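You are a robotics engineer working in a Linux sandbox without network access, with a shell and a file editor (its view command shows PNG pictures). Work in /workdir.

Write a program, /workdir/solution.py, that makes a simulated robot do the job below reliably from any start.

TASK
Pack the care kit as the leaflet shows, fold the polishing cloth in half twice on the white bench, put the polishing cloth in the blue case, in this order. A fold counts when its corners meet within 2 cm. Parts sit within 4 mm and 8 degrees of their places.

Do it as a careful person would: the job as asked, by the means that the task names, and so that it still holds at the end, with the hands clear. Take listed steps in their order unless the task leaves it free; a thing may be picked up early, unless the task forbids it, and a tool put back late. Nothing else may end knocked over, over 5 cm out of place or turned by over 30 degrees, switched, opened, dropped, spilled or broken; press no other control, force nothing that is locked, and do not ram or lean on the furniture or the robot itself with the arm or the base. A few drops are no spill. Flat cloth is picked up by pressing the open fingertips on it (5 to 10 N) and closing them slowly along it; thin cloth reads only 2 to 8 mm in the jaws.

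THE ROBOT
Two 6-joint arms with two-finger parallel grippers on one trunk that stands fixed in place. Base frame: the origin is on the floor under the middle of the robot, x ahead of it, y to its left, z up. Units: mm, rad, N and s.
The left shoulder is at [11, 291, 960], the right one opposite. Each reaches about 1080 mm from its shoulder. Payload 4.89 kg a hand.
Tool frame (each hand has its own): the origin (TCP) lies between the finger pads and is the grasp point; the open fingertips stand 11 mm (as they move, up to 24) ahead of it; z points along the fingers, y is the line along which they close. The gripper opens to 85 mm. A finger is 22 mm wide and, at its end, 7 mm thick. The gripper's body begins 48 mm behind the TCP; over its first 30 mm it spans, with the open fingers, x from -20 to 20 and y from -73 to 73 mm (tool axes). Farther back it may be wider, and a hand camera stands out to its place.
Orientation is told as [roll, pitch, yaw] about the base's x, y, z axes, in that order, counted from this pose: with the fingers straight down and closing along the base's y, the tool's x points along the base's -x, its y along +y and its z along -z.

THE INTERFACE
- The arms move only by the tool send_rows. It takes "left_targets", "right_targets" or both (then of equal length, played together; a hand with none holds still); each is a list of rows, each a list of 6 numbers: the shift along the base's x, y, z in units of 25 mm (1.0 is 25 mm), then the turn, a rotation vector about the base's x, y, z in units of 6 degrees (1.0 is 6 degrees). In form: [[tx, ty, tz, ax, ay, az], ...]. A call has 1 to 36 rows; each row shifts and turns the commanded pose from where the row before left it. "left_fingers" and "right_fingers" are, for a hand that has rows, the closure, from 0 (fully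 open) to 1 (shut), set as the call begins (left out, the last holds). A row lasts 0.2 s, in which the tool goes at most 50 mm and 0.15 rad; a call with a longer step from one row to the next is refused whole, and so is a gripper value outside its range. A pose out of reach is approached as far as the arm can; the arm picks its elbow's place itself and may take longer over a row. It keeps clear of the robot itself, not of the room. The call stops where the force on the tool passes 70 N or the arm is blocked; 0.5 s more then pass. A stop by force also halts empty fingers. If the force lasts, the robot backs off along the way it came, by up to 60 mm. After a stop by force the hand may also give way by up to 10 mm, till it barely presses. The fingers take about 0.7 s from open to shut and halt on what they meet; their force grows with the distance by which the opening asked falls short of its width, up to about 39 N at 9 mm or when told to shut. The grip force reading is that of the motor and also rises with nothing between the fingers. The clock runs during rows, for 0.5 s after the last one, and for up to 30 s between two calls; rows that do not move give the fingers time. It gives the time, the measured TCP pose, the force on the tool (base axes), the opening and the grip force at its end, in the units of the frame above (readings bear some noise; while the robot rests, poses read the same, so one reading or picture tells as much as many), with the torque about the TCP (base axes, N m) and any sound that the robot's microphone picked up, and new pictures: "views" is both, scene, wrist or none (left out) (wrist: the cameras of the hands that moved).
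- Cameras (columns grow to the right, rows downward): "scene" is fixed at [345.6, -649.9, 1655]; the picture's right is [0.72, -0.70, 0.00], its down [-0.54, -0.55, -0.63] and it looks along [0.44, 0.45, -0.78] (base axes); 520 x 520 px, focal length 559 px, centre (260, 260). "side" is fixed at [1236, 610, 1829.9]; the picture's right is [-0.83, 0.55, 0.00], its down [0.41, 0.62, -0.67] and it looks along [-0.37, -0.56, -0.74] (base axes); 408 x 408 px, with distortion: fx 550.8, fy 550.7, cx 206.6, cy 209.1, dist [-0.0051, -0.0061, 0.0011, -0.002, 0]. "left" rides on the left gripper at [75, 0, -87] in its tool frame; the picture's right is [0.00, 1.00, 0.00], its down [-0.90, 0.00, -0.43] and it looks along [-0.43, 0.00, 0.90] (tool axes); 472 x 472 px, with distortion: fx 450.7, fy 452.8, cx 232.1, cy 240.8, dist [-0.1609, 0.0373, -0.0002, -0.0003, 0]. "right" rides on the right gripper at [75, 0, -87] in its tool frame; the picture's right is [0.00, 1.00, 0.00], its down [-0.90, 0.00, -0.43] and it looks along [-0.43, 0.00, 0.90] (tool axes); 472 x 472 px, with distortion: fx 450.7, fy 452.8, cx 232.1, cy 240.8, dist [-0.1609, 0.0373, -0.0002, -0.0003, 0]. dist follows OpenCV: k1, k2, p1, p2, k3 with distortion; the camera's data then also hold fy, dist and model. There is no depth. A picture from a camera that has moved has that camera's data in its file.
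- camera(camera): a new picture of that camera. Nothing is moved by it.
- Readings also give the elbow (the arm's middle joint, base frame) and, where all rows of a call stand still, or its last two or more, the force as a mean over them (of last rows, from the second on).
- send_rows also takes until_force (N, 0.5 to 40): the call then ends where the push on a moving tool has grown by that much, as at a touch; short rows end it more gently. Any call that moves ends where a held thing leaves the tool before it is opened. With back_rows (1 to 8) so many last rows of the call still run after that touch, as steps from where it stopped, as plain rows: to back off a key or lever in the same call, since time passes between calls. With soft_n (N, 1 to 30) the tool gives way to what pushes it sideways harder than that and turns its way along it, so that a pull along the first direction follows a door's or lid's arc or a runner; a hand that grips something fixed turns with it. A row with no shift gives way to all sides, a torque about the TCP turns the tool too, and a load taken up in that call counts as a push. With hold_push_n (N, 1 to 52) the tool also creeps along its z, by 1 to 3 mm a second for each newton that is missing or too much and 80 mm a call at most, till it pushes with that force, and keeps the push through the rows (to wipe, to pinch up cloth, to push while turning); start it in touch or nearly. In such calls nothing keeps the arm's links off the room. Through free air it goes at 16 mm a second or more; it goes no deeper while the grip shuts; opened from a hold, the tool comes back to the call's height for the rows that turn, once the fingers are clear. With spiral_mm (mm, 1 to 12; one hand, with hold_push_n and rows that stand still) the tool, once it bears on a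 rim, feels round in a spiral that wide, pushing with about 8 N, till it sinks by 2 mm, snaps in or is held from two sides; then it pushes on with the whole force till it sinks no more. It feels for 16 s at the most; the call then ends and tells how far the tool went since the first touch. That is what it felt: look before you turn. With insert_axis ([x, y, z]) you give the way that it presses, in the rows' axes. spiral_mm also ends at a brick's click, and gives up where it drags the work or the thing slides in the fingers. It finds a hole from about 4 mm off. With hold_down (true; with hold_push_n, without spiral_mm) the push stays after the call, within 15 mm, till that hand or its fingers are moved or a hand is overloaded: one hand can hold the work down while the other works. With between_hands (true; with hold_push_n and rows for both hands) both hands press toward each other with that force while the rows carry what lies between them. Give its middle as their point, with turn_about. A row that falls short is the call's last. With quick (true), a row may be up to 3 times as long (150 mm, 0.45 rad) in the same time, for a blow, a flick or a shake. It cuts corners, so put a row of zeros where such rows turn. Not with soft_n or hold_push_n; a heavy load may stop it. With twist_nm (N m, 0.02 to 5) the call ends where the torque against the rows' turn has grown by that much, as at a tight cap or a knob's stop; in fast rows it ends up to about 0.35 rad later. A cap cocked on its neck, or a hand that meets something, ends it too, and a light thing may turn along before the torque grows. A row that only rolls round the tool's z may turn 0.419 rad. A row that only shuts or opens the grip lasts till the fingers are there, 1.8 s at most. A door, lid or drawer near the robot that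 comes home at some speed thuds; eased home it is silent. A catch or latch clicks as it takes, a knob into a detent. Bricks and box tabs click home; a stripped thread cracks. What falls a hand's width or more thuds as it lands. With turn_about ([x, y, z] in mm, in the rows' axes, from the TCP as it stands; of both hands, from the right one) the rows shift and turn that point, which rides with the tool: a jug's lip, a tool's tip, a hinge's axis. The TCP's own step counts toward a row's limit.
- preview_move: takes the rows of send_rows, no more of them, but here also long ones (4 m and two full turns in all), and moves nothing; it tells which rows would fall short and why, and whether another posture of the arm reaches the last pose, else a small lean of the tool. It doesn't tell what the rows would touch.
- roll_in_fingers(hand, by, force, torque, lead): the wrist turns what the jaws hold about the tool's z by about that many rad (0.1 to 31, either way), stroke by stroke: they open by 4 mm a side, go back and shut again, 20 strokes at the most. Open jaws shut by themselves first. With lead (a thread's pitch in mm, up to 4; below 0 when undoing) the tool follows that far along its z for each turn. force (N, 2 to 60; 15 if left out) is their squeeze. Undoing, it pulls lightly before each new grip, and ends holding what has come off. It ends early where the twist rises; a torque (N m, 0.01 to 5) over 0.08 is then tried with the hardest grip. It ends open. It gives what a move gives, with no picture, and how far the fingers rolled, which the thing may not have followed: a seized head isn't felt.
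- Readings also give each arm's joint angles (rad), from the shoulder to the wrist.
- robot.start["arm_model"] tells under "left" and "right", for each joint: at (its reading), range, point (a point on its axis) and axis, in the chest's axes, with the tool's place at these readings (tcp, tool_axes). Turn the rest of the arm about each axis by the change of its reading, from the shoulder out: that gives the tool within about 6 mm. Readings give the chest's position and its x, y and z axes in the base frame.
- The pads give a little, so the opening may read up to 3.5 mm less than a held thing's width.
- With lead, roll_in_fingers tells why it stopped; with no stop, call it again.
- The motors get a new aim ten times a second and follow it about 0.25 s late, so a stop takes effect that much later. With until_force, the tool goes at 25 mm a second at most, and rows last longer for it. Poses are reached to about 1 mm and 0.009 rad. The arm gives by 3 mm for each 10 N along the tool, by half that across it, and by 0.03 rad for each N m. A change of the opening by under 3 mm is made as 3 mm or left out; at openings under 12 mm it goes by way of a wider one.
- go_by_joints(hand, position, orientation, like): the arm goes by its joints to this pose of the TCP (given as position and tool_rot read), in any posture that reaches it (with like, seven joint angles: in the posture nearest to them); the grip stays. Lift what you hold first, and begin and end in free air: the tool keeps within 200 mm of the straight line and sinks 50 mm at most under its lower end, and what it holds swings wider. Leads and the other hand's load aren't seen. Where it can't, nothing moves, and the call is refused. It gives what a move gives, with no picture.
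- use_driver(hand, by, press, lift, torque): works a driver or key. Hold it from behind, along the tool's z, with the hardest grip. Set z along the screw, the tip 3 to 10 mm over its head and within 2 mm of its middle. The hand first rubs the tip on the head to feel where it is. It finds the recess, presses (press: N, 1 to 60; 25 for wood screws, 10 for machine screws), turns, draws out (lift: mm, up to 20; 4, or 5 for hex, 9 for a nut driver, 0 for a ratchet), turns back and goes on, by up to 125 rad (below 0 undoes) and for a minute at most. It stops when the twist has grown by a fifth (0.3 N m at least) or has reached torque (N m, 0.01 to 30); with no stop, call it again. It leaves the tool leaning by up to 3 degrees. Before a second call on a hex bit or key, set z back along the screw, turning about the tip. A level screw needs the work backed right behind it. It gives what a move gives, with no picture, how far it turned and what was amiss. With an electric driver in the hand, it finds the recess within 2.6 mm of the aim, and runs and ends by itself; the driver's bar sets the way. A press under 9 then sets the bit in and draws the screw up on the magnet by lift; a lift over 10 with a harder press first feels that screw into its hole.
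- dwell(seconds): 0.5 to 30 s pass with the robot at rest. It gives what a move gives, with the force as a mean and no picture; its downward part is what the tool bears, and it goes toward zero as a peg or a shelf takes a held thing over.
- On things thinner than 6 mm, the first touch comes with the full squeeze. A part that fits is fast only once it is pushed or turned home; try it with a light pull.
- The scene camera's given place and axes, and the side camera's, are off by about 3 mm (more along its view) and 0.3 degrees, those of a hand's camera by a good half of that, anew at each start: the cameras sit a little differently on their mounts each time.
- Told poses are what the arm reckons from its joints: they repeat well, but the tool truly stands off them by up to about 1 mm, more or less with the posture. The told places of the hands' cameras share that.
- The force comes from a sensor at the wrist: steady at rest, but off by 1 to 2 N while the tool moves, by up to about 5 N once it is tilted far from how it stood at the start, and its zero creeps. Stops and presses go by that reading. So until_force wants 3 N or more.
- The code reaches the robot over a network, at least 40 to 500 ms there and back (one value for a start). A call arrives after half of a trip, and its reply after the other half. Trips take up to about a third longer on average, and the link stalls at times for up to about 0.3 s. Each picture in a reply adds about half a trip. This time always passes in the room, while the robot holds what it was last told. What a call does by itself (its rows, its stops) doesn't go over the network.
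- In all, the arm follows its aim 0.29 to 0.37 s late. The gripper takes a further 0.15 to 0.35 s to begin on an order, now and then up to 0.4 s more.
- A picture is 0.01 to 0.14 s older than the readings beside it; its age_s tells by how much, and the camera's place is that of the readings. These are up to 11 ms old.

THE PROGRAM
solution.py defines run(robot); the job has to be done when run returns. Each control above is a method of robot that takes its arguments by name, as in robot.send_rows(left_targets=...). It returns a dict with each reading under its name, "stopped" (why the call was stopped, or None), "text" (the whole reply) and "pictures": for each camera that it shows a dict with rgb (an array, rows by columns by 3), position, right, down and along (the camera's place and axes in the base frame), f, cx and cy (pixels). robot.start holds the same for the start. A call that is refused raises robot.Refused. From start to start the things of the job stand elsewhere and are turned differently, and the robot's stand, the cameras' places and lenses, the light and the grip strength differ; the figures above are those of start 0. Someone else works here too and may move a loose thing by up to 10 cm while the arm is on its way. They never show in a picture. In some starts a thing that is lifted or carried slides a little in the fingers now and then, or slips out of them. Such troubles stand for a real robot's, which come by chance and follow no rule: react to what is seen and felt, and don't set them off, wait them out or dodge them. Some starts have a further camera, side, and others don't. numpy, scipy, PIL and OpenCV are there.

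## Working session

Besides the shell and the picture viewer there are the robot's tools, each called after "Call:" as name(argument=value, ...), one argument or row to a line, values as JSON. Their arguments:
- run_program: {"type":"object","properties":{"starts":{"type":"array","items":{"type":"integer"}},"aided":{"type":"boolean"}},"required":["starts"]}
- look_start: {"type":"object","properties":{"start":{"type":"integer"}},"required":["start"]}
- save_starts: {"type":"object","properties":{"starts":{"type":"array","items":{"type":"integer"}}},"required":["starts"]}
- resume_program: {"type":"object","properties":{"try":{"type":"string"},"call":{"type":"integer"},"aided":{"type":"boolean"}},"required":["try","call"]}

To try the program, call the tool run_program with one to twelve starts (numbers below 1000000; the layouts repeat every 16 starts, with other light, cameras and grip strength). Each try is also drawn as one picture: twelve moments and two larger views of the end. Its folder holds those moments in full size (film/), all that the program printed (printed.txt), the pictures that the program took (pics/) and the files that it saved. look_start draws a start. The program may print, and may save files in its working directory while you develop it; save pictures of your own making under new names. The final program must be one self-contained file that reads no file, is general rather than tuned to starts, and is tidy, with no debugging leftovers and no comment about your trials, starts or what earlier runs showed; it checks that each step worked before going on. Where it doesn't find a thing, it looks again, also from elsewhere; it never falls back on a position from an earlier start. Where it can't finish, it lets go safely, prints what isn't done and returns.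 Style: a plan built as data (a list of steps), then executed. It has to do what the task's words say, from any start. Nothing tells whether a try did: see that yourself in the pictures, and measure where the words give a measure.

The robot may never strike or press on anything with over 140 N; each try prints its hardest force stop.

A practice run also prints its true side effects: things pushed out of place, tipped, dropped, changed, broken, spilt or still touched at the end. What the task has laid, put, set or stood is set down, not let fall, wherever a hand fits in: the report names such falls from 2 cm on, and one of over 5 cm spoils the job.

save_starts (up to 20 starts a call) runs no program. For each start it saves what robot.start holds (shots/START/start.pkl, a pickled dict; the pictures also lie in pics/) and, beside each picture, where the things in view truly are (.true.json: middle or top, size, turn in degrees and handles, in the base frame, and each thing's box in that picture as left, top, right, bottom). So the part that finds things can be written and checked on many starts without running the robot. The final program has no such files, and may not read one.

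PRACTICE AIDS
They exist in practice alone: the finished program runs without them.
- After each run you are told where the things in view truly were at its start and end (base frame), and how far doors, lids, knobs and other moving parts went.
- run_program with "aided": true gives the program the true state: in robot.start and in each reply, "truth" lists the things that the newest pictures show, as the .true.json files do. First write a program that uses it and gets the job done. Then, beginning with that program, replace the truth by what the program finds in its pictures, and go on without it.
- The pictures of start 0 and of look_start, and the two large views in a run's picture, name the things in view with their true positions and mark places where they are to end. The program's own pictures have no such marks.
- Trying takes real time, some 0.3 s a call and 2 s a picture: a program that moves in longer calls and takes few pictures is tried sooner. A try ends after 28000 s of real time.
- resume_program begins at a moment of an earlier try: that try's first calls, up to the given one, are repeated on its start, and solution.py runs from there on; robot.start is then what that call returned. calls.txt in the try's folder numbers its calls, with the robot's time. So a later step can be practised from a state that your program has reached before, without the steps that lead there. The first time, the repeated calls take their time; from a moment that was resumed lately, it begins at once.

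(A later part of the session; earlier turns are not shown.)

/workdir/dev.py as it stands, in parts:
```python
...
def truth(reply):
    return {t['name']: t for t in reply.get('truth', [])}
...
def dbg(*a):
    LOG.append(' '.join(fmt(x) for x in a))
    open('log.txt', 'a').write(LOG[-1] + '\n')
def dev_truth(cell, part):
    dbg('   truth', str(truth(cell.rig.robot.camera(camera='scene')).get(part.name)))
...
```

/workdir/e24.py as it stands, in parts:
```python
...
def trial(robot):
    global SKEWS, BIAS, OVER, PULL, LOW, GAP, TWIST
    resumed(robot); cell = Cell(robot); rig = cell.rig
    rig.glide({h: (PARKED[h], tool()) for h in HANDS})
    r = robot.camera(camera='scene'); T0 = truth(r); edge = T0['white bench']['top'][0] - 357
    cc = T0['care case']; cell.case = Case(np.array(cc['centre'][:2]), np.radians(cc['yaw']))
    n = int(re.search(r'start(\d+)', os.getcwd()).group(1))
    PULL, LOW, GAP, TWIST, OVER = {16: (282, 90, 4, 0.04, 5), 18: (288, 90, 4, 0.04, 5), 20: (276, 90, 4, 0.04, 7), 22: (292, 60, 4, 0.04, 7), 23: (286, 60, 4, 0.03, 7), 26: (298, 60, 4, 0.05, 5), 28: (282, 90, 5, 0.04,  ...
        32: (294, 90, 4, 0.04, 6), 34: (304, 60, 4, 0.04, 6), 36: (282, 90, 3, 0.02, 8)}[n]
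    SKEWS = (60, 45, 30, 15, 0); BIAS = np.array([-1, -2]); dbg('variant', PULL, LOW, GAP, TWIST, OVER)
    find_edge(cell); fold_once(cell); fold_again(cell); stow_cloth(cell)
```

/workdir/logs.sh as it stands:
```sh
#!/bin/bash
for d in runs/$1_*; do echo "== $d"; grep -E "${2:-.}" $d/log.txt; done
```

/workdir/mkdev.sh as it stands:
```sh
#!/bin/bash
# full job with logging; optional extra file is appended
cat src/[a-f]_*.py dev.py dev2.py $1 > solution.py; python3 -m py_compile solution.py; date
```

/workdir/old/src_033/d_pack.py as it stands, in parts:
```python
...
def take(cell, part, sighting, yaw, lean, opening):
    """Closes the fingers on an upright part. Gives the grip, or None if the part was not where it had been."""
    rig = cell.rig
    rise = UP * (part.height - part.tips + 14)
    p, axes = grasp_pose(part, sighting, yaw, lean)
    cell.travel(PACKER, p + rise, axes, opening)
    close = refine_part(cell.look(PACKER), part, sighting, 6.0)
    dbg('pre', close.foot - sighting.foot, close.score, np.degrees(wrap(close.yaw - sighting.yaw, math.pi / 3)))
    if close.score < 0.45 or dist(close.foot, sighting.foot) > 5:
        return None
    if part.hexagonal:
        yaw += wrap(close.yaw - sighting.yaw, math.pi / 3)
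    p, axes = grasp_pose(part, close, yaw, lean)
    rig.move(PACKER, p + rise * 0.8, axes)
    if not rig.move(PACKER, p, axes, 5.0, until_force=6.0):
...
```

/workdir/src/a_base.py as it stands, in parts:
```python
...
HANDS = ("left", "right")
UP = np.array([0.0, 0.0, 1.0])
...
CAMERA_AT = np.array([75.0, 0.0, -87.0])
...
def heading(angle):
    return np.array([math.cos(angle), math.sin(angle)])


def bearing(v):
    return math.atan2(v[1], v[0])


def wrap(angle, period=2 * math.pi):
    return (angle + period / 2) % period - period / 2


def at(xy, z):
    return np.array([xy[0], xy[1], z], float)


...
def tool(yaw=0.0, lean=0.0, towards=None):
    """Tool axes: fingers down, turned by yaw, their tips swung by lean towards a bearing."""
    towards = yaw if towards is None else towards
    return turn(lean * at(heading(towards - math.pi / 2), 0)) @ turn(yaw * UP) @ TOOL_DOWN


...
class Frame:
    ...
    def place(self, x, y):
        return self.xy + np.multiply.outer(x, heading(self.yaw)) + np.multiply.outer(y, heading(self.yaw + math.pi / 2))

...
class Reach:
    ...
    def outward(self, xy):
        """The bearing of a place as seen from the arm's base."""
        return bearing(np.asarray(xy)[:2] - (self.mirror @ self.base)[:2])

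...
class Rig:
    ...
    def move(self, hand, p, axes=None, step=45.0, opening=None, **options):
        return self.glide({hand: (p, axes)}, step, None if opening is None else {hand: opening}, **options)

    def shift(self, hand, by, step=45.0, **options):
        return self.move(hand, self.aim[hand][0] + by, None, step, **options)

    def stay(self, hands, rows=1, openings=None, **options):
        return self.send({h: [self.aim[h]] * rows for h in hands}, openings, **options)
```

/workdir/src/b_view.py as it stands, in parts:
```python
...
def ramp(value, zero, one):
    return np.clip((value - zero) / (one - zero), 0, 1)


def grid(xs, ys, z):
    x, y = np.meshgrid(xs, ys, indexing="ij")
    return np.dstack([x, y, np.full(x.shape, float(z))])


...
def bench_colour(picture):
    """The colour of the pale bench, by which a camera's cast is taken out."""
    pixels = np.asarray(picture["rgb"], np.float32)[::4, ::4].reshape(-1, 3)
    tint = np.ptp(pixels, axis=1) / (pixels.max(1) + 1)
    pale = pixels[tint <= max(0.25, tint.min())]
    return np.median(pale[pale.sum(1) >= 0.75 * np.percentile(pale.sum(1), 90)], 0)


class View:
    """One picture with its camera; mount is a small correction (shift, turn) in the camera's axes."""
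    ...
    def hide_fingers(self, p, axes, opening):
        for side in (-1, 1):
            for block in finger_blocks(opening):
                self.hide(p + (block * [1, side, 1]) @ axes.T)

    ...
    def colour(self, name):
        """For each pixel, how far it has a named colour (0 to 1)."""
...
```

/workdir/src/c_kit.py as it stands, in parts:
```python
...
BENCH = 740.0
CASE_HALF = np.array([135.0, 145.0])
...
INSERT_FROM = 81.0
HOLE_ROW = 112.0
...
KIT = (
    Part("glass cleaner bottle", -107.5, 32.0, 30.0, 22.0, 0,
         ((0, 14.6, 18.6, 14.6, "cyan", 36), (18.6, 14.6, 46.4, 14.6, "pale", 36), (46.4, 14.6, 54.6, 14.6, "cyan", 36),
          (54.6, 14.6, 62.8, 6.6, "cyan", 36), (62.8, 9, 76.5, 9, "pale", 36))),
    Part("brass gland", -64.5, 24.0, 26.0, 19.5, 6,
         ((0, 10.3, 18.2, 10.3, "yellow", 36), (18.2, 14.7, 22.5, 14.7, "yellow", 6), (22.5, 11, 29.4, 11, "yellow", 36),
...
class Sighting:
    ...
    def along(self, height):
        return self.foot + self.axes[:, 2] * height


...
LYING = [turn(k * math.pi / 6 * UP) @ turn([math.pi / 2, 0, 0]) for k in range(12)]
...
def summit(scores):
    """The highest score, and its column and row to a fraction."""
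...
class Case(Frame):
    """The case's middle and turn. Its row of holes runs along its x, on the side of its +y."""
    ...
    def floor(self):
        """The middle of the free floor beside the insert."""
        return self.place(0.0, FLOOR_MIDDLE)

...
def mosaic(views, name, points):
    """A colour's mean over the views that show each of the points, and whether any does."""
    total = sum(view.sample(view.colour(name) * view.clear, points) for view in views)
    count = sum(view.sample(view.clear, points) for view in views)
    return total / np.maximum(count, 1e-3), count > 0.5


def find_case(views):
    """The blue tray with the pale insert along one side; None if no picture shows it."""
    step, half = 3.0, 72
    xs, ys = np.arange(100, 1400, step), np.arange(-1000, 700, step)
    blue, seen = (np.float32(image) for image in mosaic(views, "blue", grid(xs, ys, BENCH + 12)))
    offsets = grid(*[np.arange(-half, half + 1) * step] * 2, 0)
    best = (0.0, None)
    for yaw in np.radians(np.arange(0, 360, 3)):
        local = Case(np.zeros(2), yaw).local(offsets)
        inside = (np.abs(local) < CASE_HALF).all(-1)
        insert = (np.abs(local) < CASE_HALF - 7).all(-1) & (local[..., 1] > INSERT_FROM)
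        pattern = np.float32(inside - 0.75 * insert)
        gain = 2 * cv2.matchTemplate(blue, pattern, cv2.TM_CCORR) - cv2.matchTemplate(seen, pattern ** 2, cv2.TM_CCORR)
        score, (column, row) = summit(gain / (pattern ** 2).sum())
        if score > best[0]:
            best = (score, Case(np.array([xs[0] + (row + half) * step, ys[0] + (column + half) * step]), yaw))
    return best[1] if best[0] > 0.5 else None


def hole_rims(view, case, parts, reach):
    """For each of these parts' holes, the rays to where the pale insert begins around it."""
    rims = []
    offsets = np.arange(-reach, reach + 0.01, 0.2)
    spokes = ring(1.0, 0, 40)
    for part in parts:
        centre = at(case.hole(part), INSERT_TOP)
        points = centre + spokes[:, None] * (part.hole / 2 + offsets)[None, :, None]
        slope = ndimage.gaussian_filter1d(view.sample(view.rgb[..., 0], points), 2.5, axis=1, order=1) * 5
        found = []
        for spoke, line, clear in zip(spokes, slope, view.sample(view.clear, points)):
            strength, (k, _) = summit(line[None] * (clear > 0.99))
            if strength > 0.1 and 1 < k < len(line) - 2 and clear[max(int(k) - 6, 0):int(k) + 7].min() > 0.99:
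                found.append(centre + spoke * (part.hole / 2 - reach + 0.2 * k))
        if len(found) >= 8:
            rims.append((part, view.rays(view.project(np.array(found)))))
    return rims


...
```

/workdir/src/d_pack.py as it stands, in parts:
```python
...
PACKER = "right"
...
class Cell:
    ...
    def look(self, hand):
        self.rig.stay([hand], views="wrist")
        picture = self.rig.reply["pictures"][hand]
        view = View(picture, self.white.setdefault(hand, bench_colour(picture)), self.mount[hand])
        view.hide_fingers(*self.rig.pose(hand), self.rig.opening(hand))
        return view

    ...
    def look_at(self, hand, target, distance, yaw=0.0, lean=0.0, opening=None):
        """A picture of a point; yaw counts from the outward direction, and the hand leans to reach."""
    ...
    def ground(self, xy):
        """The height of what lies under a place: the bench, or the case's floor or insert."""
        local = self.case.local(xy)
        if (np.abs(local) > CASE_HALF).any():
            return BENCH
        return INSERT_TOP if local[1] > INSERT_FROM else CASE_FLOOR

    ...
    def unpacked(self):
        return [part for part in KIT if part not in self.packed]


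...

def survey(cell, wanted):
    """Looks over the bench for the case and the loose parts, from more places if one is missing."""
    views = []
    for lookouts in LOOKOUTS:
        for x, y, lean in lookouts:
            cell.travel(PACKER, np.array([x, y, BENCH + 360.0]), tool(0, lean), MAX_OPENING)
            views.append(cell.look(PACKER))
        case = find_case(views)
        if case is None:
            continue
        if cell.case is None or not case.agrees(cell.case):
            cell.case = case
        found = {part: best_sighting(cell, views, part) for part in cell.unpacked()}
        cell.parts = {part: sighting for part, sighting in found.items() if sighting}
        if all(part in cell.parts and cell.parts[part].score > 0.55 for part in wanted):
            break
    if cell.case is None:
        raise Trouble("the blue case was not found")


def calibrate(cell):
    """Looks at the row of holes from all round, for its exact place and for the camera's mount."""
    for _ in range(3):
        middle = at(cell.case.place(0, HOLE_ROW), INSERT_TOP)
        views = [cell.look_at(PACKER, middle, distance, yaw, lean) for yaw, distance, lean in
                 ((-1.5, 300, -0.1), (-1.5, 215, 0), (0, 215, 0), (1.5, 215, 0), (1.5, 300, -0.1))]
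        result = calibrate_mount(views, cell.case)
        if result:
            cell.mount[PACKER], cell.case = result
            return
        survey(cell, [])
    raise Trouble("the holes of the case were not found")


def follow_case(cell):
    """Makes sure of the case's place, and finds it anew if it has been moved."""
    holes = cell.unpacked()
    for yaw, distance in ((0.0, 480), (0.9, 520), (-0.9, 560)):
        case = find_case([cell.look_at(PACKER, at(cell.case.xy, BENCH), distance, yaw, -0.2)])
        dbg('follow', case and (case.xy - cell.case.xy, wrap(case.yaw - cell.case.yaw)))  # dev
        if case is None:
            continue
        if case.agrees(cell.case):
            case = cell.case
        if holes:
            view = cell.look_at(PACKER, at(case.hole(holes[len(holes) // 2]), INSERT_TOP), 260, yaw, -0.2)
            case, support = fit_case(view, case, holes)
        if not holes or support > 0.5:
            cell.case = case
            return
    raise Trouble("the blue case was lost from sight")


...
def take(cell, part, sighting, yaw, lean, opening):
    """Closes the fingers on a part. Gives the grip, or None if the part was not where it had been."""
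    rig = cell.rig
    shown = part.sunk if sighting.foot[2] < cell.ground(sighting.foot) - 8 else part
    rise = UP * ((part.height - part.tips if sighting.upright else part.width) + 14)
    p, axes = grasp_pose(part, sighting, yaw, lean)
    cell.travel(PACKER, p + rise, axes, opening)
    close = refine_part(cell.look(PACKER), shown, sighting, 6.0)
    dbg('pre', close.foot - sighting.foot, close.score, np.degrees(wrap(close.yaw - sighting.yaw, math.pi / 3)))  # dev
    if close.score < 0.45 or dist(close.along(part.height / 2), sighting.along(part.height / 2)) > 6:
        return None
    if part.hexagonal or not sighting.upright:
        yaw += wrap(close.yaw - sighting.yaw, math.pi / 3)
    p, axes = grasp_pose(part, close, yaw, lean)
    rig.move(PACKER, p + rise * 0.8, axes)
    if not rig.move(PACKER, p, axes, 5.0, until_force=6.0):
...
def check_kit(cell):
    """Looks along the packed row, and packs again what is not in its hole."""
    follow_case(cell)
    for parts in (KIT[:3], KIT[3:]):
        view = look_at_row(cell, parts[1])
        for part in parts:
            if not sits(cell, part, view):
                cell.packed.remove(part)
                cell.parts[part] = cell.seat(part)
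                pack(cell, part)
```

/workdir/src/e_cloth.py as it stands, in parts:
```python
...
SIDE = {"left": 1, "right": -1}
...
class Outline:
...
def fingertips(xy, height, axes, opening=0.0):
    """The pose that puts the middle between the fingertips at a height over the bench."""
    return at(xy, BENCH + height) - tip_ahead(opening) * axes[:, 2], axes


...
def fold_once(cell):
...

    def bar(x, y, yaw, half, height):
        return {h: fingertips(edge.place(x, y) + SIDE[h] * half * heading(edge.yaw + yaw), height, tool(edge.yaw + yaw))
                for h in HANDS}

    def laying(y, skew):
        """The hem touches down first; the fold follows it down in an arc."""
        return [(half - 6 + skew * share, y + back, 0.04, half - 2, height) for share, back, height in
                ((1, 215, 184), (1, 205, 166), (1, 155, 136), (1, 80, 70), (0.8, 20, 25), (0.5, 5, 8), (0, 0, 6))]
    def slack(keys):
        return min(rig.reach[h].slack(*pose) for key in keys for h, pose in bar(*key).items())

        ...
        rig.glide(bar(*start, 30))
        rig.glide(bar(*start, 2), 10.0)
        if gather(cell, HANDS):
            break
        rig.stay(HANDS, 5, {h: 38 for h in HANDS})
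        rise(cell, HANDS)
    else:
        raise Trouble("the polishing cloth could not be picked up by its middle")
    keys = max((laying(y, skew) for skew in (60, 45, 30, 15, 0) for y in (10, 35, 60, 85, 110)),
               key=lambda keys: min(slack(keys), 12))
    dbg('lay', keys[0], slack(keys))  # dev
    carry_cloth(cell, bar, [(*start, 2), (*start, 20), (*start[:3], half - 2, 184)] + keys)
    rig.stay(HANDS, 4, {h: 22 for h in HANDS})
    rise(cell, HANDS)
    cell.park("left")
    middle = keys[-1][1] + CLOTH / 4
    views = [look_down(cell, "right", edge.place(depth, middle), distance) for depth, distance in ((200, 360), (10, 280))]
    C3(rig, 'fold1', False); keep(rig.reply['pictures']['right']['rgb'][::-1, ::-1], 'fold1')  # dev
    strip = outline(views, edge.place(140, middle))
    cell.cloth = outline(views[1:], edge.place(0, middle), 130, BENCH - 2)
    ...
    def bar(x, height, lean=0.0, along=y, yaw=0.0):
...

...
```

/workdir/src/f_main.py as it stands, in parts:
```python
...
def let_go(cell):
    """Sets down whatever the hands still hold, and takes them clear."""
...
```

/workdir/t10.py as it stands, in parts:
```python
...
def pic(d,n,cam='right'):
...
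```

View /workdir/v/a.png

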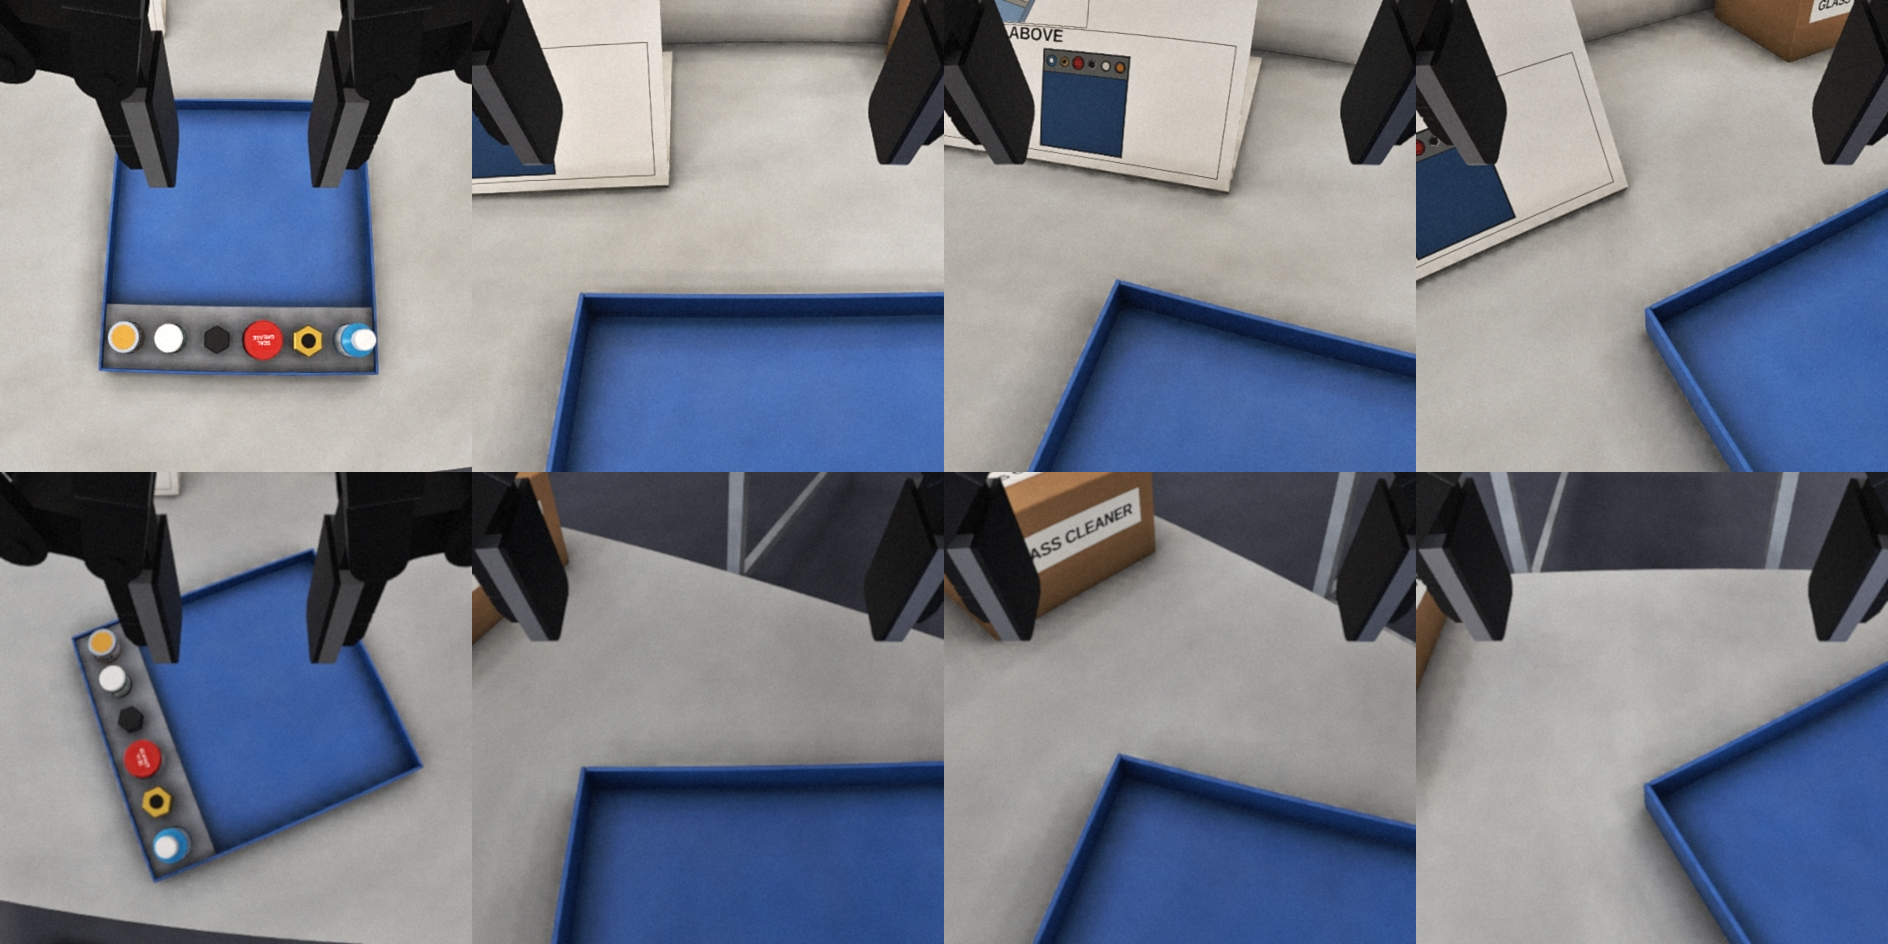

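```bash
cd /workdir && grep -B6 -A14 LOST runs/034_start40/log.txt | cut -c1-260; ./logs.sh 034 "^fold1|^mid|^laid|^FOLD2|^CASE|^ends|^goal" | grep -v "^==.*\(37\|47\)"
```

```text
best drying capsule 1 [659.6 -54.4 740.0] 0.90
close drying capsule [658.4 -55.0 740.0] True 0.85
drying capsule [658.4 -55.0 740.0] 0.85 [0.00 0.00 44.0] turned_seats
pre [-0.27 -0.25 0.00] 0.81 0.00
at [0.77 -0.05 0.00] 0.72 [-0.82 -0.71 -0.60]
width 0.10 33.8 [-0.10 0.40 1.50]
LOST stopped in row 2 (right hand): the held thing left the tool; the commanded pose is now the measured one
   truth {'name': 'drying capsule', 'centre': [658.0, -57.0, 761.0], 'size': [26.0, 26.0, 42.0], 'yaw': -81.0, 'tilt': 0, 'foot_top_z': [740.0, 782.0]}
close drying capsule [636.3 -70.5 793.3] True 0.24
best drying capsule 1 [659.1 -56.4 740.0] 0.91
drying capsule [659.1 -56.4 740.0] 0.84 [0.00 0.00 44.0] turned_seats
pre [-0.34 -0.37 0.00] 0.81 0.00
at [0.59 0.03 0.00] 0.73 [-0.69 0.24 0.60]
width -0.50 33.8 [-0.20 0.50 1.30]
held [0.06 -0.17 -0.00] 0.77
   truly held off [-0.11 -1.11 -0.40] tilt 0
hole [-0.04 -0.24] 1.60
down 0.20 True [0.20 0.30 0.90]
seated [0.56 -0.63 0.00] 0.79 0.00
close touch-up paint pot [714.8 -120.7 740.0] True 0.91
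touch-up paint pot [714.8 -120.7 740.0] 0.91 [0.26 0.00 47.5] turned_seats
== runs/034_start33
mid err [0.37 -2.31] [1.19 -0.60]
fold1 [778, 173, 743] [[-343,-10,-3],[-350,-16,-8],[-7,-5,-2]] d01 343 d23 343 d03 9 d12 10 ALL 350 open 0.52 top 752
ends {left:[-21.9 165.5] right:[-21.1 -9.49]}
laid [431, 175, 738] [[59,-14,89],[58,-20,94],[1,-9,3]] d01 108 d23 108 d03 10 d12 8 ALL 112 open 0.26 top 832
goal [-0.43 87.1] 0.01
FOLD2 [431, 175, 738] [[5,-2,9],[-2,-8,5],[1,-9,3]] d01 10 d23 4 d03 10 d12 10 ALL 10 open 0.26 top 771
CASE [632, -340, 745] [[4,-2,6],[-6,-5,3],[-3,-7,2]] d01 7 d23 4 d03 8 d12 11 ALL 11 open 0.26 top 772
== runs/034_start35
mid err [0.81 -1.75] [0.16 0.42]
fold1 [727, 172, 743] [[-344,-10,-3],[-348,-14,-16],[-8,-5,-2]] d01 344 d23 340 d03 10 d12 14 ALL 349 open 0.52 top 752
ends {left:[-21.0 166.5] right:[-24.0 -10.5]}
laid [379, 170, 737] [[60,-10,92],[59,-15,96],[1,-11,3]] d01 110 d23 110 d03 11 d12 6 ALL 114 open 0.26 top 835
goal [0.67 82.0] 0.05
FOLD2 [379, 170, 737] [[3,-4,9],[-4,-9,5],[1,-11,3]] d01 10 d23 6 d03 11 d12 9 ALL 11 open 0.27 top 769
CASE [689, -163, 745] [[-5,-3,6],[-10,6,4],[-14,2,2]] d01 8 d23 6 d03 14 d12 10 ALL 14 open 0.27 top 770
== runs/034_start38
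mid err [2.48 1.49] [0.35 -0.19]
fold1 [875, 196, 743] [[-343,-9,-4],[-347,-15,-17],[-8,-5,-2]] d01 343 d23 339 d03 10 d12 15 ALL 348 open 0.52 top 753
ends {left:[-21.0 190.5] right:[-24.9 15.5]}
laid [535, 209, 739] [[55,-23,92],[54,-32,99],[4,-7,4]] d01 110 d23 110 d03 9 d12 11 ALL 117 open 0.27 top 838
goal [3.97 121.2] 0.01
FOLD2 [535, 209, 739] [[5,-2,8],[-6,-9,4],[4,-7,3]] d01 10 d23 10 d03 9 d12 14 ALL 14 open 0.27 top 770
CASE [685, -371, 745] [[4,-2,6],[-9,-5,3],[0,-6,2]] d01 7 d23 9 d03 6 d12 14 ALL 14 open 0.27 top 772
== runs/034_start40
mid err [1.28 -1.57] [-0.07 -0.73]
fold1 [877, 198, 742] [[-344,-11,-2],[-348,-15,-15],[-9,-5,-1]] d01 344 d23 339 d03 10 d12 14 ALL 349 open 0.52 top 752
ends {left:[-19.9 191.5] right:[-23.1 16.5]}
laid [533, 206, 739] [[58,-19,90],[57,-25,97],[3,-9,3]] d01 109 d23 110 d03 10 d12 9 ALL 115 open 0.26 top 836
goal [1.07 117.2] 0.01
FOLD2 [533, 206, 739] [[5,-3,9],[-4,-9,6],[2,-10,3]] d01 11 d23 7 d03 11 d12 11 ALL 12 open 0.27 top 769
CASE [686, -312, 745] [[3,-2,6],[-6,-8,4],[1,-9,2]] d01 7 d23 7 d03 9 d12 11 ALL 11 open 0.26 top 771
== runs/034_start41
mid err [-0.91 -1.27] [-0.59 -0.82]
fold1 [923, 225, 742] [[-342,-14,-3],[-346,-21,-21],[-12,-2,-1]] d01 342 d23 335 d03 12 d12 20 ALL 347 open 0.52 top 752
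ends {left:[-23.1 216.5] right:[-23.9 40.5]}
laid [583, 229, 739] [[56,-20,92],[55,-29,103],[7,-4,4]] d01 110 d23 113 d03 9 d12 14 ALL 120 open 0.26 top 842
goal [3.53 142.1] 0.03
FOLD2 [583, 229, 739] [[5,-2,9],[-8,-10,0],[7,-4,4]] d01 10 d23 17 d03 9 d12 18 ALL 18 open 0.26 top 774
CASE [738, -355, 745] [[7,-4,7],[-8,-6,1],[6,-6,2]] d01 11 d23 14 d03 9 d12 16 ALL 16 open 0.27 top 774
== runs/034_start43
mid err [-0.13 0.10] [-0.68 -1.16]
fold1 [878, 221, 742] [[-344,-9,-1],[-349,-15,-14],[-10,-3,-1]] d01 344 d23 339 d03 10 d12 15 ALL 350 open 0.52 top 752
ends {left:[-21.1 215.5] right:[-22.9 38.5]}
laid [531, 227, 739] [[58,-16,88],[57,-23,96],[3,-7,3]] d01 107 d23 109 d03 8 d12 11 ALL 114 open 0.26 top 835
goal [0.50 138.3] 0.02
FOLD2 [531, 227, 738] [[8,-3,9],[-2,-8,6],[3,-7,4]] d01 12 d23 5 d03 9 d12 12 ALL 12 open 0.27 top 766
CASE [817, -321, 745] [[-4,-8,6],[-10,3,4],[-9,0,2]] d01 11 d23 4 d03 9 d12 13 ALL 13 open 0.27 top 768
== runs/034_start45
mid err [-1.13 -0.87] [-0.27 -1.12]
fold1 [923, 226, 742] [[-343,-13,-4],[-347,-17,-21],[-12,-3,-1]] d01 343 d23 336 d03 12 d12 18 ALL 348 open 0.52 top 752
ends {left:[-22.9 216.5] right:[-24.2 42.5]}
laid [583, 227, 739] [[57,-17,95],[56,-24,105],[7,-4,4]] d01 112 d23 114 d03 9 d12 12 ALL 121 open 0.27 top 844
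goal [3.62 141.1] 0.03
FOLD2 [583, 227, 739] [[8,0,9],[-6,-6,0],[7,-4,3]] d01 12 d23 13 d03 9 d12 18 ALL 18 open 0.27 top 764
CASE [752, -368, 745] [[10,5,6],[-3,-6,1],[8,0,2]] d01 13 d23 13 d03 8 d12 18 ALL 18 open 0.27 top 768
== runs/034_start46
mid err [0.14 0.80] [-1.51 -1.72]
fold1 [825, 173, 743] [[-343,-12,-4],[-346,-18,-18],[-8,-5,-2]] d01 343 d23 339 d03 10 d12 16 ALL 347 open 0.52 top 753
ends {left:[-20.0 163.5] right:[-23.9 -13.5]}
laid [482, 174, 739] [[58,-16,92],[57,-22,98],[3,-7,3]] d01 110 d23 110 d03 8 d12 9 ALL 115 open 0.26 top 837
goal [2.05 86.6] 0.03
FOLD2 [482, 174, 738] [[6,-1,10],[-4,-7,7],[3,-7,4]] d01 12 d23 8 d03 9 d12 12 ALL 12 open 0.27 top 770
CASE [660, -295, 745] [[3,-2,6],[-8,-4,4],[-2,-7,2]] d01 7 d23 7 d03 8 d12 11 ALL 11 open 0.27 top 772
```

```bash
cd /workdir && cat > t12.py <<'EOF'
from t10 import *
def scores(views,dark_w):
    step, half = 3.0, 72
    xs, ys = np.arange(100, 1400, step), np.arange(-1000, 700, step)
    P=grid(xs, ys, BENCH + 12)
    blue, seen = (np.float32(image) for image in mosaic(views, "blue", P))
    for v in views: v.colour('blue'); v.maps['dark']=ramp(v.rgb.min(-1),0.9,0.6)
    dark=np.float32(mosaic(views,'dark',P)[0])
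    offsets = grid(*[np.arange(-half, half + 1) * step] * 2, 0)
    out=[]
    for yaw in np.radians(np.arange(0, 360, 3)):
        local = Case(np.zeros(2), yaw).local(offsets)
        inside = (np.abs(local) < CASE_HALF).all(-1)
        insert = (np.abs(local) < CASE_HALF - 7).all(-1) & (local[..., 1] > INSERT_FROM)
        pattern = np.float32(inside - 0.75 * insert)
        gain = 2 * cv2.matchTemplate(blue, pattern, cv2.TM_CCORR) - cv2.matchTemplate(seen, pattern ** 2, cv2.TM_CCORR)
        if dark_w: gain+=dark_w*cv2.matchTemplate(dark-0.5*seen,np.float32(insert),cv2.TM_CCORR)
        out.append(summit(gain / (pattern ** 2).sum())[0])
    out=np.array(out); k=out.argmax(); other=max(out[(k+j)%120] for j in range(20,101))
    return '%d: %.2f-%.3f'%(3*k,out[k],out[k]-other)
for d in sorted(glob.glob('runs/034_*')):
    ns=sorted(int(os.path.basename(f)[:3]) for f in glob.glob(d+'/pics/*_right.png'))
    white=bench_colour(pic(d,ns[1]))
    k=[i for i,n in enumerate(ns) if i>35 and pic(d,n)['position'][2]>1170][0]
    V=[View(pic(d,n),white) for n in ns[1:5]]; F=[View(pic(d,ns[k]),white)]
    print(d[-2:],*[scores(v,w) for v in (V,F) for w in (0,1)],sep='   ')
EOF
python3 t12.py
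```

```text
33   339: 0.73-0.041   339: 0.72-0.024   339: 0.77-0.007   339: 0.87-0.143
35   264: 0.84-0.024   264: 0.87-0.098   264: 0.80-0.008   264: 0.89-0.138
37   27: 0.70-0.047   30: 0.71-0.087   30: 0.68-0.018   30: 0.76-0.108
38   339: 0.72-0.038   339: 0.74-0.041   336: 0.79-0.005   336: 0.88-0.127
40   0: 0.64-0.043   270: 0.63-0.017   0: 0.72-0.008   357: 0.81-0.096
41   336: 0.58-0.032   336: 0.56-0.001   336: 0.74-0.009   336: 0.81-0.131
43   267: 0.65-0.020   267: 0.68-0.101   267: 0.77-0.001   267: 0.86-0.167
45   15: 0.54-0.048   282: 0.53-0.007   15: 0.63-0.006   15: 0.71-0.097
46   345: 0.64-0.035   345: 0.61-0.003   342: 0.71-0.010   342: 0.78-0.118
47   87: 0.79-0.064   87: 0.78-0.082   87: 0.52-0.011   87: 0.60-0.078
```

```bash
cd /workdir && cat > t12.py <<'EOF'
from t10 import *
def scores(views,base,hw,outer):
    step, half = 3.0, 76
    xs, ys = np.arange(100, 1400, step), np.arange(-1000, 700, step)
    P=grid(xs, ys, BENCH + 18)
    blue, seen = (np.float32(image) for image in mosaic(views, "blue", P))
    offsets = grid(*[np.arange(-half, half + 1) * step] * 2, 0)
    out=[]
    for yaw in np.radians(np.arange(0, 360, 3)):
        local = Case(np.zeros(2), yaw).local(offsets)
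        inside = (np.abs(local) < CASE_HALF).all(-1)
        insert = (np.abs(local) < CASE_HALF - 5).all(-1) & (local[..., 1] > INSERT_FROM)
        holes = sum(np.hypot(local[...,0]-p.hole_x,local[...,1]-HOLE_ROW)<p.hole/2 for p in KIT)
        pattern = np.float32(inside - base * insert+hw*holes)
        gain = 2 * cv2.matchTemplate(blue, pattern, cv2.TM_CCORR) - cv2.matchTemplate(seen, pattern ** 2, cv2.TM_CCORR)
        out.append(summit(gain / 9000)[0])
    out=np.array(out); k=out.argmax(); other=max(out[(k+j)%120] for j in range(20,101))
    return '%d: %.2f-%.3f'%(3*k,out[k],out[k]-other)
for d in sorted(glob.glob('runs/034_*')):
    ns=sorted(int(os.path.basename(f)[:3]) for f in glob.glob(d+'/pics/*_right.png'))
    white=bench_colour(pic(d,ns[1]))
    V=[View(pic(d,n),white) for n in ns[1:5]]
    for v in V:
        R=v.told[1]@np.array([[0,1,0],[-0.9023,0,-0.4311],[-0.4311,0,0.9023]]); v.hide_fingers(v.told[0]-R@CAMERA_AT,R,85)
    print(d[-2:],*[scores(V,*w) for w in ((0.75,0,0),(1,0.7,0),(1,1,0))],sep='   ')
EOF
python3 t12.py
```

```text
33   339: 0.72-0.031   339: 0.73-0.051   339: 0.72-0.064
35   264: 0.70-0.022   264: 0.71-0.045   264: 0.70-0.059
37   27: 0.74-0.045   27: 0.75-0.066   27: 0.74-0.081
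38   336: 0.73-0.016   336: 0.73-0.028   336: 0.72-0.031
40   0: 0.73-0.036   0: 0.74-0.056   0: 0.72-0.071
41   336: 0.69-0.024   336: 0.69-0.040   336: 0.67-0.051
43   270: 0.67-0.032   270: 0.67-0.049   270: 0.66-0.060
45   12: 0.72-0.035   12: 0.72-0.050   12: 0.70-0.061
46   342: 0.68-0.031   342: 0.68-0.049   345: 0.67-0.062
47   87: 0.75-0.046   87: 0.76-0.070   87: 0.74-0.086
```

```bash
cd /workdir && python3 - <<'EOF'
p='/workdir/src/c_kit.py'; s=open(p).read()
a=s.index('def find_case'); b=s.index('def hole_rims')
s=s[:a]+'''def find_case(views, holes, was=None):
    """The blue tray with its pale insert and these empty holes, turned much as it was; None if no picture shows it."""
    step, half = 3.0, 72
    xs, ys = np.arange(100, 1400, step), np.arange(-1000, 700, step)
    blue, seen = (np.float32(image) for image in mosaic(views, "blue", grid(xs, ys, BENCH + 16)))
    offsets = grid(*[np.arange(-half, half + 1) * step] * 2, 0)
    best = (0.0, None)
    for yaw in was.yaw + np.radians(np.arange(-44, 45, 2)) if was else np.radians(np.arange(0, 360, 3)):
        local = Case(np.zeros(2), yaw).local(offsets)
        pattern = np.float32((np.abs(local) < CASE_HALF).all(-1))
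        pattern -= (np.abs(local) < CASE_HALF - 5).all(-1) & (local[..., 1] > INSERT_FROM)
        for part in holes:
            pattern += np.linalg.norm(local - [part.hole_x, HOLE_ROW], axis=-1) < part.hole / 2
        gain = 2 * cv2.matchTemplate(blue, pattern, cv2.TM_CCORR) - cv2.matchTemplate(seen, pattern, cv2.TM_CCORR)
        score, (column, row) = summit(gain / pattern.sum())
        if score > best[0]:
            best = (score, Case(np.array([xs[0] + (row + half) * step, ys[0] + (column + half) * step]), yaw))
    return best[1] if best[0] > 0.45 else None


'''+s[b:]
open(p,'w').write(s)

p='/workdir/src/d_pack.py'; s=open(p).read()
s=s.replace('''def survey(cell, wanted):
    """Looks over the bench for the case and the loose parts, from more places if one is missing."""
    views = []
''','''def survey(cell, wanted, earlier=()):
    """Looks over the bench for the case and the loose parts, from more places if one is missing."""
    views = list(earlier)
''')
s=s.replace("case = find_case(views)\n","case = find_case(views, cell.unpacked(), cell.case)\n")
s=s.replace('''            return
        survey(cell, [])
''','''            return
        cell.case = None
        survey(cell, KIT, views)
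''')
s=s.replace("find_case([cell.look_at(PACKER, at(cell.case.xy, BENCH), distance, yaw, -0.2)])","find_case([cell.look_at(PACKER, at(cell.case.xy, BENCH), distance, yaw, -0.2)], holes, cell.case)")
s=s.replace('''    shown = part.sunk if sighting.foot[2] < cell.ground(sighting.foot) - 8 else part
''','')
s=s.replace("cell.look(PACKER), shown,","cell.look(PACKER), part,")
s=s.replace('''    follow_case(cell)
    for parts in (KIT[:3], KIT[3:]):''','''    for parts in (KIT[:3], KIT[3:]):''')
open(p,'w').write(s)

p='/workdir/src/e_cloth.py'; s=open(p).read()
s=s.replace('''    def bar(x, y, yaw, half, height):
        return {h: fingertips(edge.place(x, y) + SIDE[h] * half * heading(edge.yaw + yaw), height, tool(edge.yaw + yaw))
                for h in HANDS}

    def laying(y, skew):
        """The hem touches down first; the fold follows it down in an arc."""
        return [(half - 6 + skew * share, y + back, 0.04, half - 2, height) for share, back, height in''','''    def bar(x, y, yaw, half, height, lean=0.0):
        """The left hand is the one that ends up far out, and may lean to get there."""
        return {h: fingertips(edge.place(x, y) + SIDE[h] * half * heading(edge.yaw + yaw), height,
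                              tool(edge.yaw + yaw, lean * (h == "left"))) for h in HANDS}

    def laying(skew, lean, y):
        """The hem touches down first, clear of the edge; the fold follows it down in an arc."""
        return [(half - 6 + skew * share, y + back, 0.04, half - 2, height, lean) for share, back, height in''')
s=s.replace('''(laying(y, skew) for skew in (60, 45, 30, 15, 0) for y in (10, 35, 60, 85, 110)),
               key=lambda keys: min(slack(keys), 12))''','''(laying(skew, lean, y) for skew in SKEWS for lean in (0.0, 0.1, 0.2, 0.3) for y in (10, 35, 60, 85)),
               key=lambda keys: min(slack(keys), 10))''')
s=s.replace("[(*start, 2), (*start, 20), (*start[:3], half - 2, 184)] + keys","[(*start, 2, 0), (*start, 20, 0), (*start[:3], half - 2, 184, 0)] + keys")
open(p,'w').write(s)
EOF
cat > e25.py <<'EOF'
import os, re
N = int(re.search(r'start(\d+)', os.getcwd()).group(1))
SK, DROPS = {57: (60, {0: 'b', 3: 'c'}), 61: (60, {1: 'b', 4: 'c'}), 73: (90, {2: 'b', 5: 'c'}), 77: (90, {3: 'b', 0: 'c'}), 89: (40, {4: 'b', 1: 'c'}), 93: (40, {5: 'b', 2: 'c'}),
    48: (60, {0: 'b'}), 52: (90, {1: 'c'}), 53: (90, {2: 'b'}), 63: (90, {3: 'b'}), 50: (120, {4: 'b'}), 55: (120, {5: 'c'})}[N]
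SKEWS = [s for s in (120, 90, 75, 60, 40, 20, 0) if s <= SK]
dbg('variant', SK, str(DROPS))
_insert = insert
def insert(cell, part, grip):
    where = DROPS.pop(KIT.index(part), None)
    if not where: return _insert(cell, part, grip)
    rig = cell.rig; p, R = rig.aim[PACKER]
    xy = cell.case.floor() if where == 'c' else p[:2] + np.array([-30, 0]) * (p[0] > 850) + np.array([40, 0]) * (p[0] < 660)
    rig.shift(PACKER, UP * 100)
    yaw = rig.reach[PACKER].outward(xy) + np.pi / 2
    rig.move(PACKER, at(xy, p[2] + 100), tool(yaw, -0.8)); rig.shift(PACKER, -UP * 65)
    rig.stay([PACKER], 4, {PACKER: 70}); rig.shift(PACKER, UP * 40); rig.stay([PACKER], 4, {PACKER: 0})
    return False
_approach = approach_part
def approach_part(cell, part):
    s = _approach(cell, part); t = truth(cell.rig.reply).get(part.name)
    if t and (t['tilt'] > 5 or not s.upright): dbg('   LYING', s.upright, s.along(part.height / 2) - t['centre'], np.degrees(bearing(s.axes[:, 2])), s.score, 'true tilt', t['tilt'])
    return s
_pack = pack
def pack(cell, part):
    try: _pack(cell, part)
    except Trouble as e:
        dbg('PACKFAIL', str(e)); dev_truth(cell, part); let_go(cell); cell.packed.append(part); FAILED.append(part)
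FAILED = []
PLAN = [(s[0], pack, s[2]) if s[1] is _pack else s for s in PLAN if s[1] is not check_kit]
EOF
./mkdev.sh e25.py; cat > t12.py <<'EOF'
from t10 import *
for d in sorted(glob.glob('runs/034_*')):
    ns=sorted(int(os.path.basename(f)[:3]) for f in glob.glob(d+'/pics/*_right.png'))
    white=bench_colour(pic(d,ns[1]))
    k=[i for i,n in enumerate(ns) if i>35 and pic(d,n)['position'][2]>1170][0]
    V=[View(pic(d,n),white) for n in ns[1:5]]; F=[View(pic(d,ns[k]),white)]
    for v in V+F:
        R=v.told[1]@np.array([[0,1,0],[-0.9023,0,-0.4311],[-0.4311,0,0.9023]]); v.hide_fingers(v.told[0]-R@CAMERA_AT,R,85 if v in V else 37)
    c=find_case(V,KIT); f=find_case(F,[],c); print(d[-2:],c.xy,np.degrees(wrap(c.yaw)).round(),f and (f.xy-c.xy,f.yaw-c.yaw))
EOF
python3 t12.py
```

```text
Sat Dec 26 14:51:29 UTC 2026
33 [ 700.52 -425.05] -21.0 (array([-0.76, -1.53]), np.float64(-0.034906585039886195))
35 [ 616.93 -247.11] -96.0 (array([ 0.21, -1.67]), np.float64(0.0))
37 [ 729.94 -360.63] 27.0 (array([0.1, 0.5]), np.float64(0.0))
38 [ 741.29 -456.34] -24.0 (array([-0.29, -1.14]), np.float64(0.0))
40 [ 771.6  -372.02] 0.0 (array([-1.32,  0.29]), np.float64(0.0))
41 [ 799.71 -437.89] -24.0 (array([-2.01,  0.15]), np.float64(-0.034906585039886195))
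43 [ 759.39 -414.6 ] -90.0 (array([-1.48, -0.15]), np.float64(-0.034906585039886195))
45 [ 844.98 -393.31] 12.0 (array([0.17, 1.68]), np.float64(0.034906585039886584))
46 [ 726.83 -374.  ] -15.0 (array([-0.17, -0.34]), np.float64(-0.034906585039886195))
47 [ 654.88 -444.86] 87.0 (array([-1.55,  1.63]), np.float64(0.0))
```

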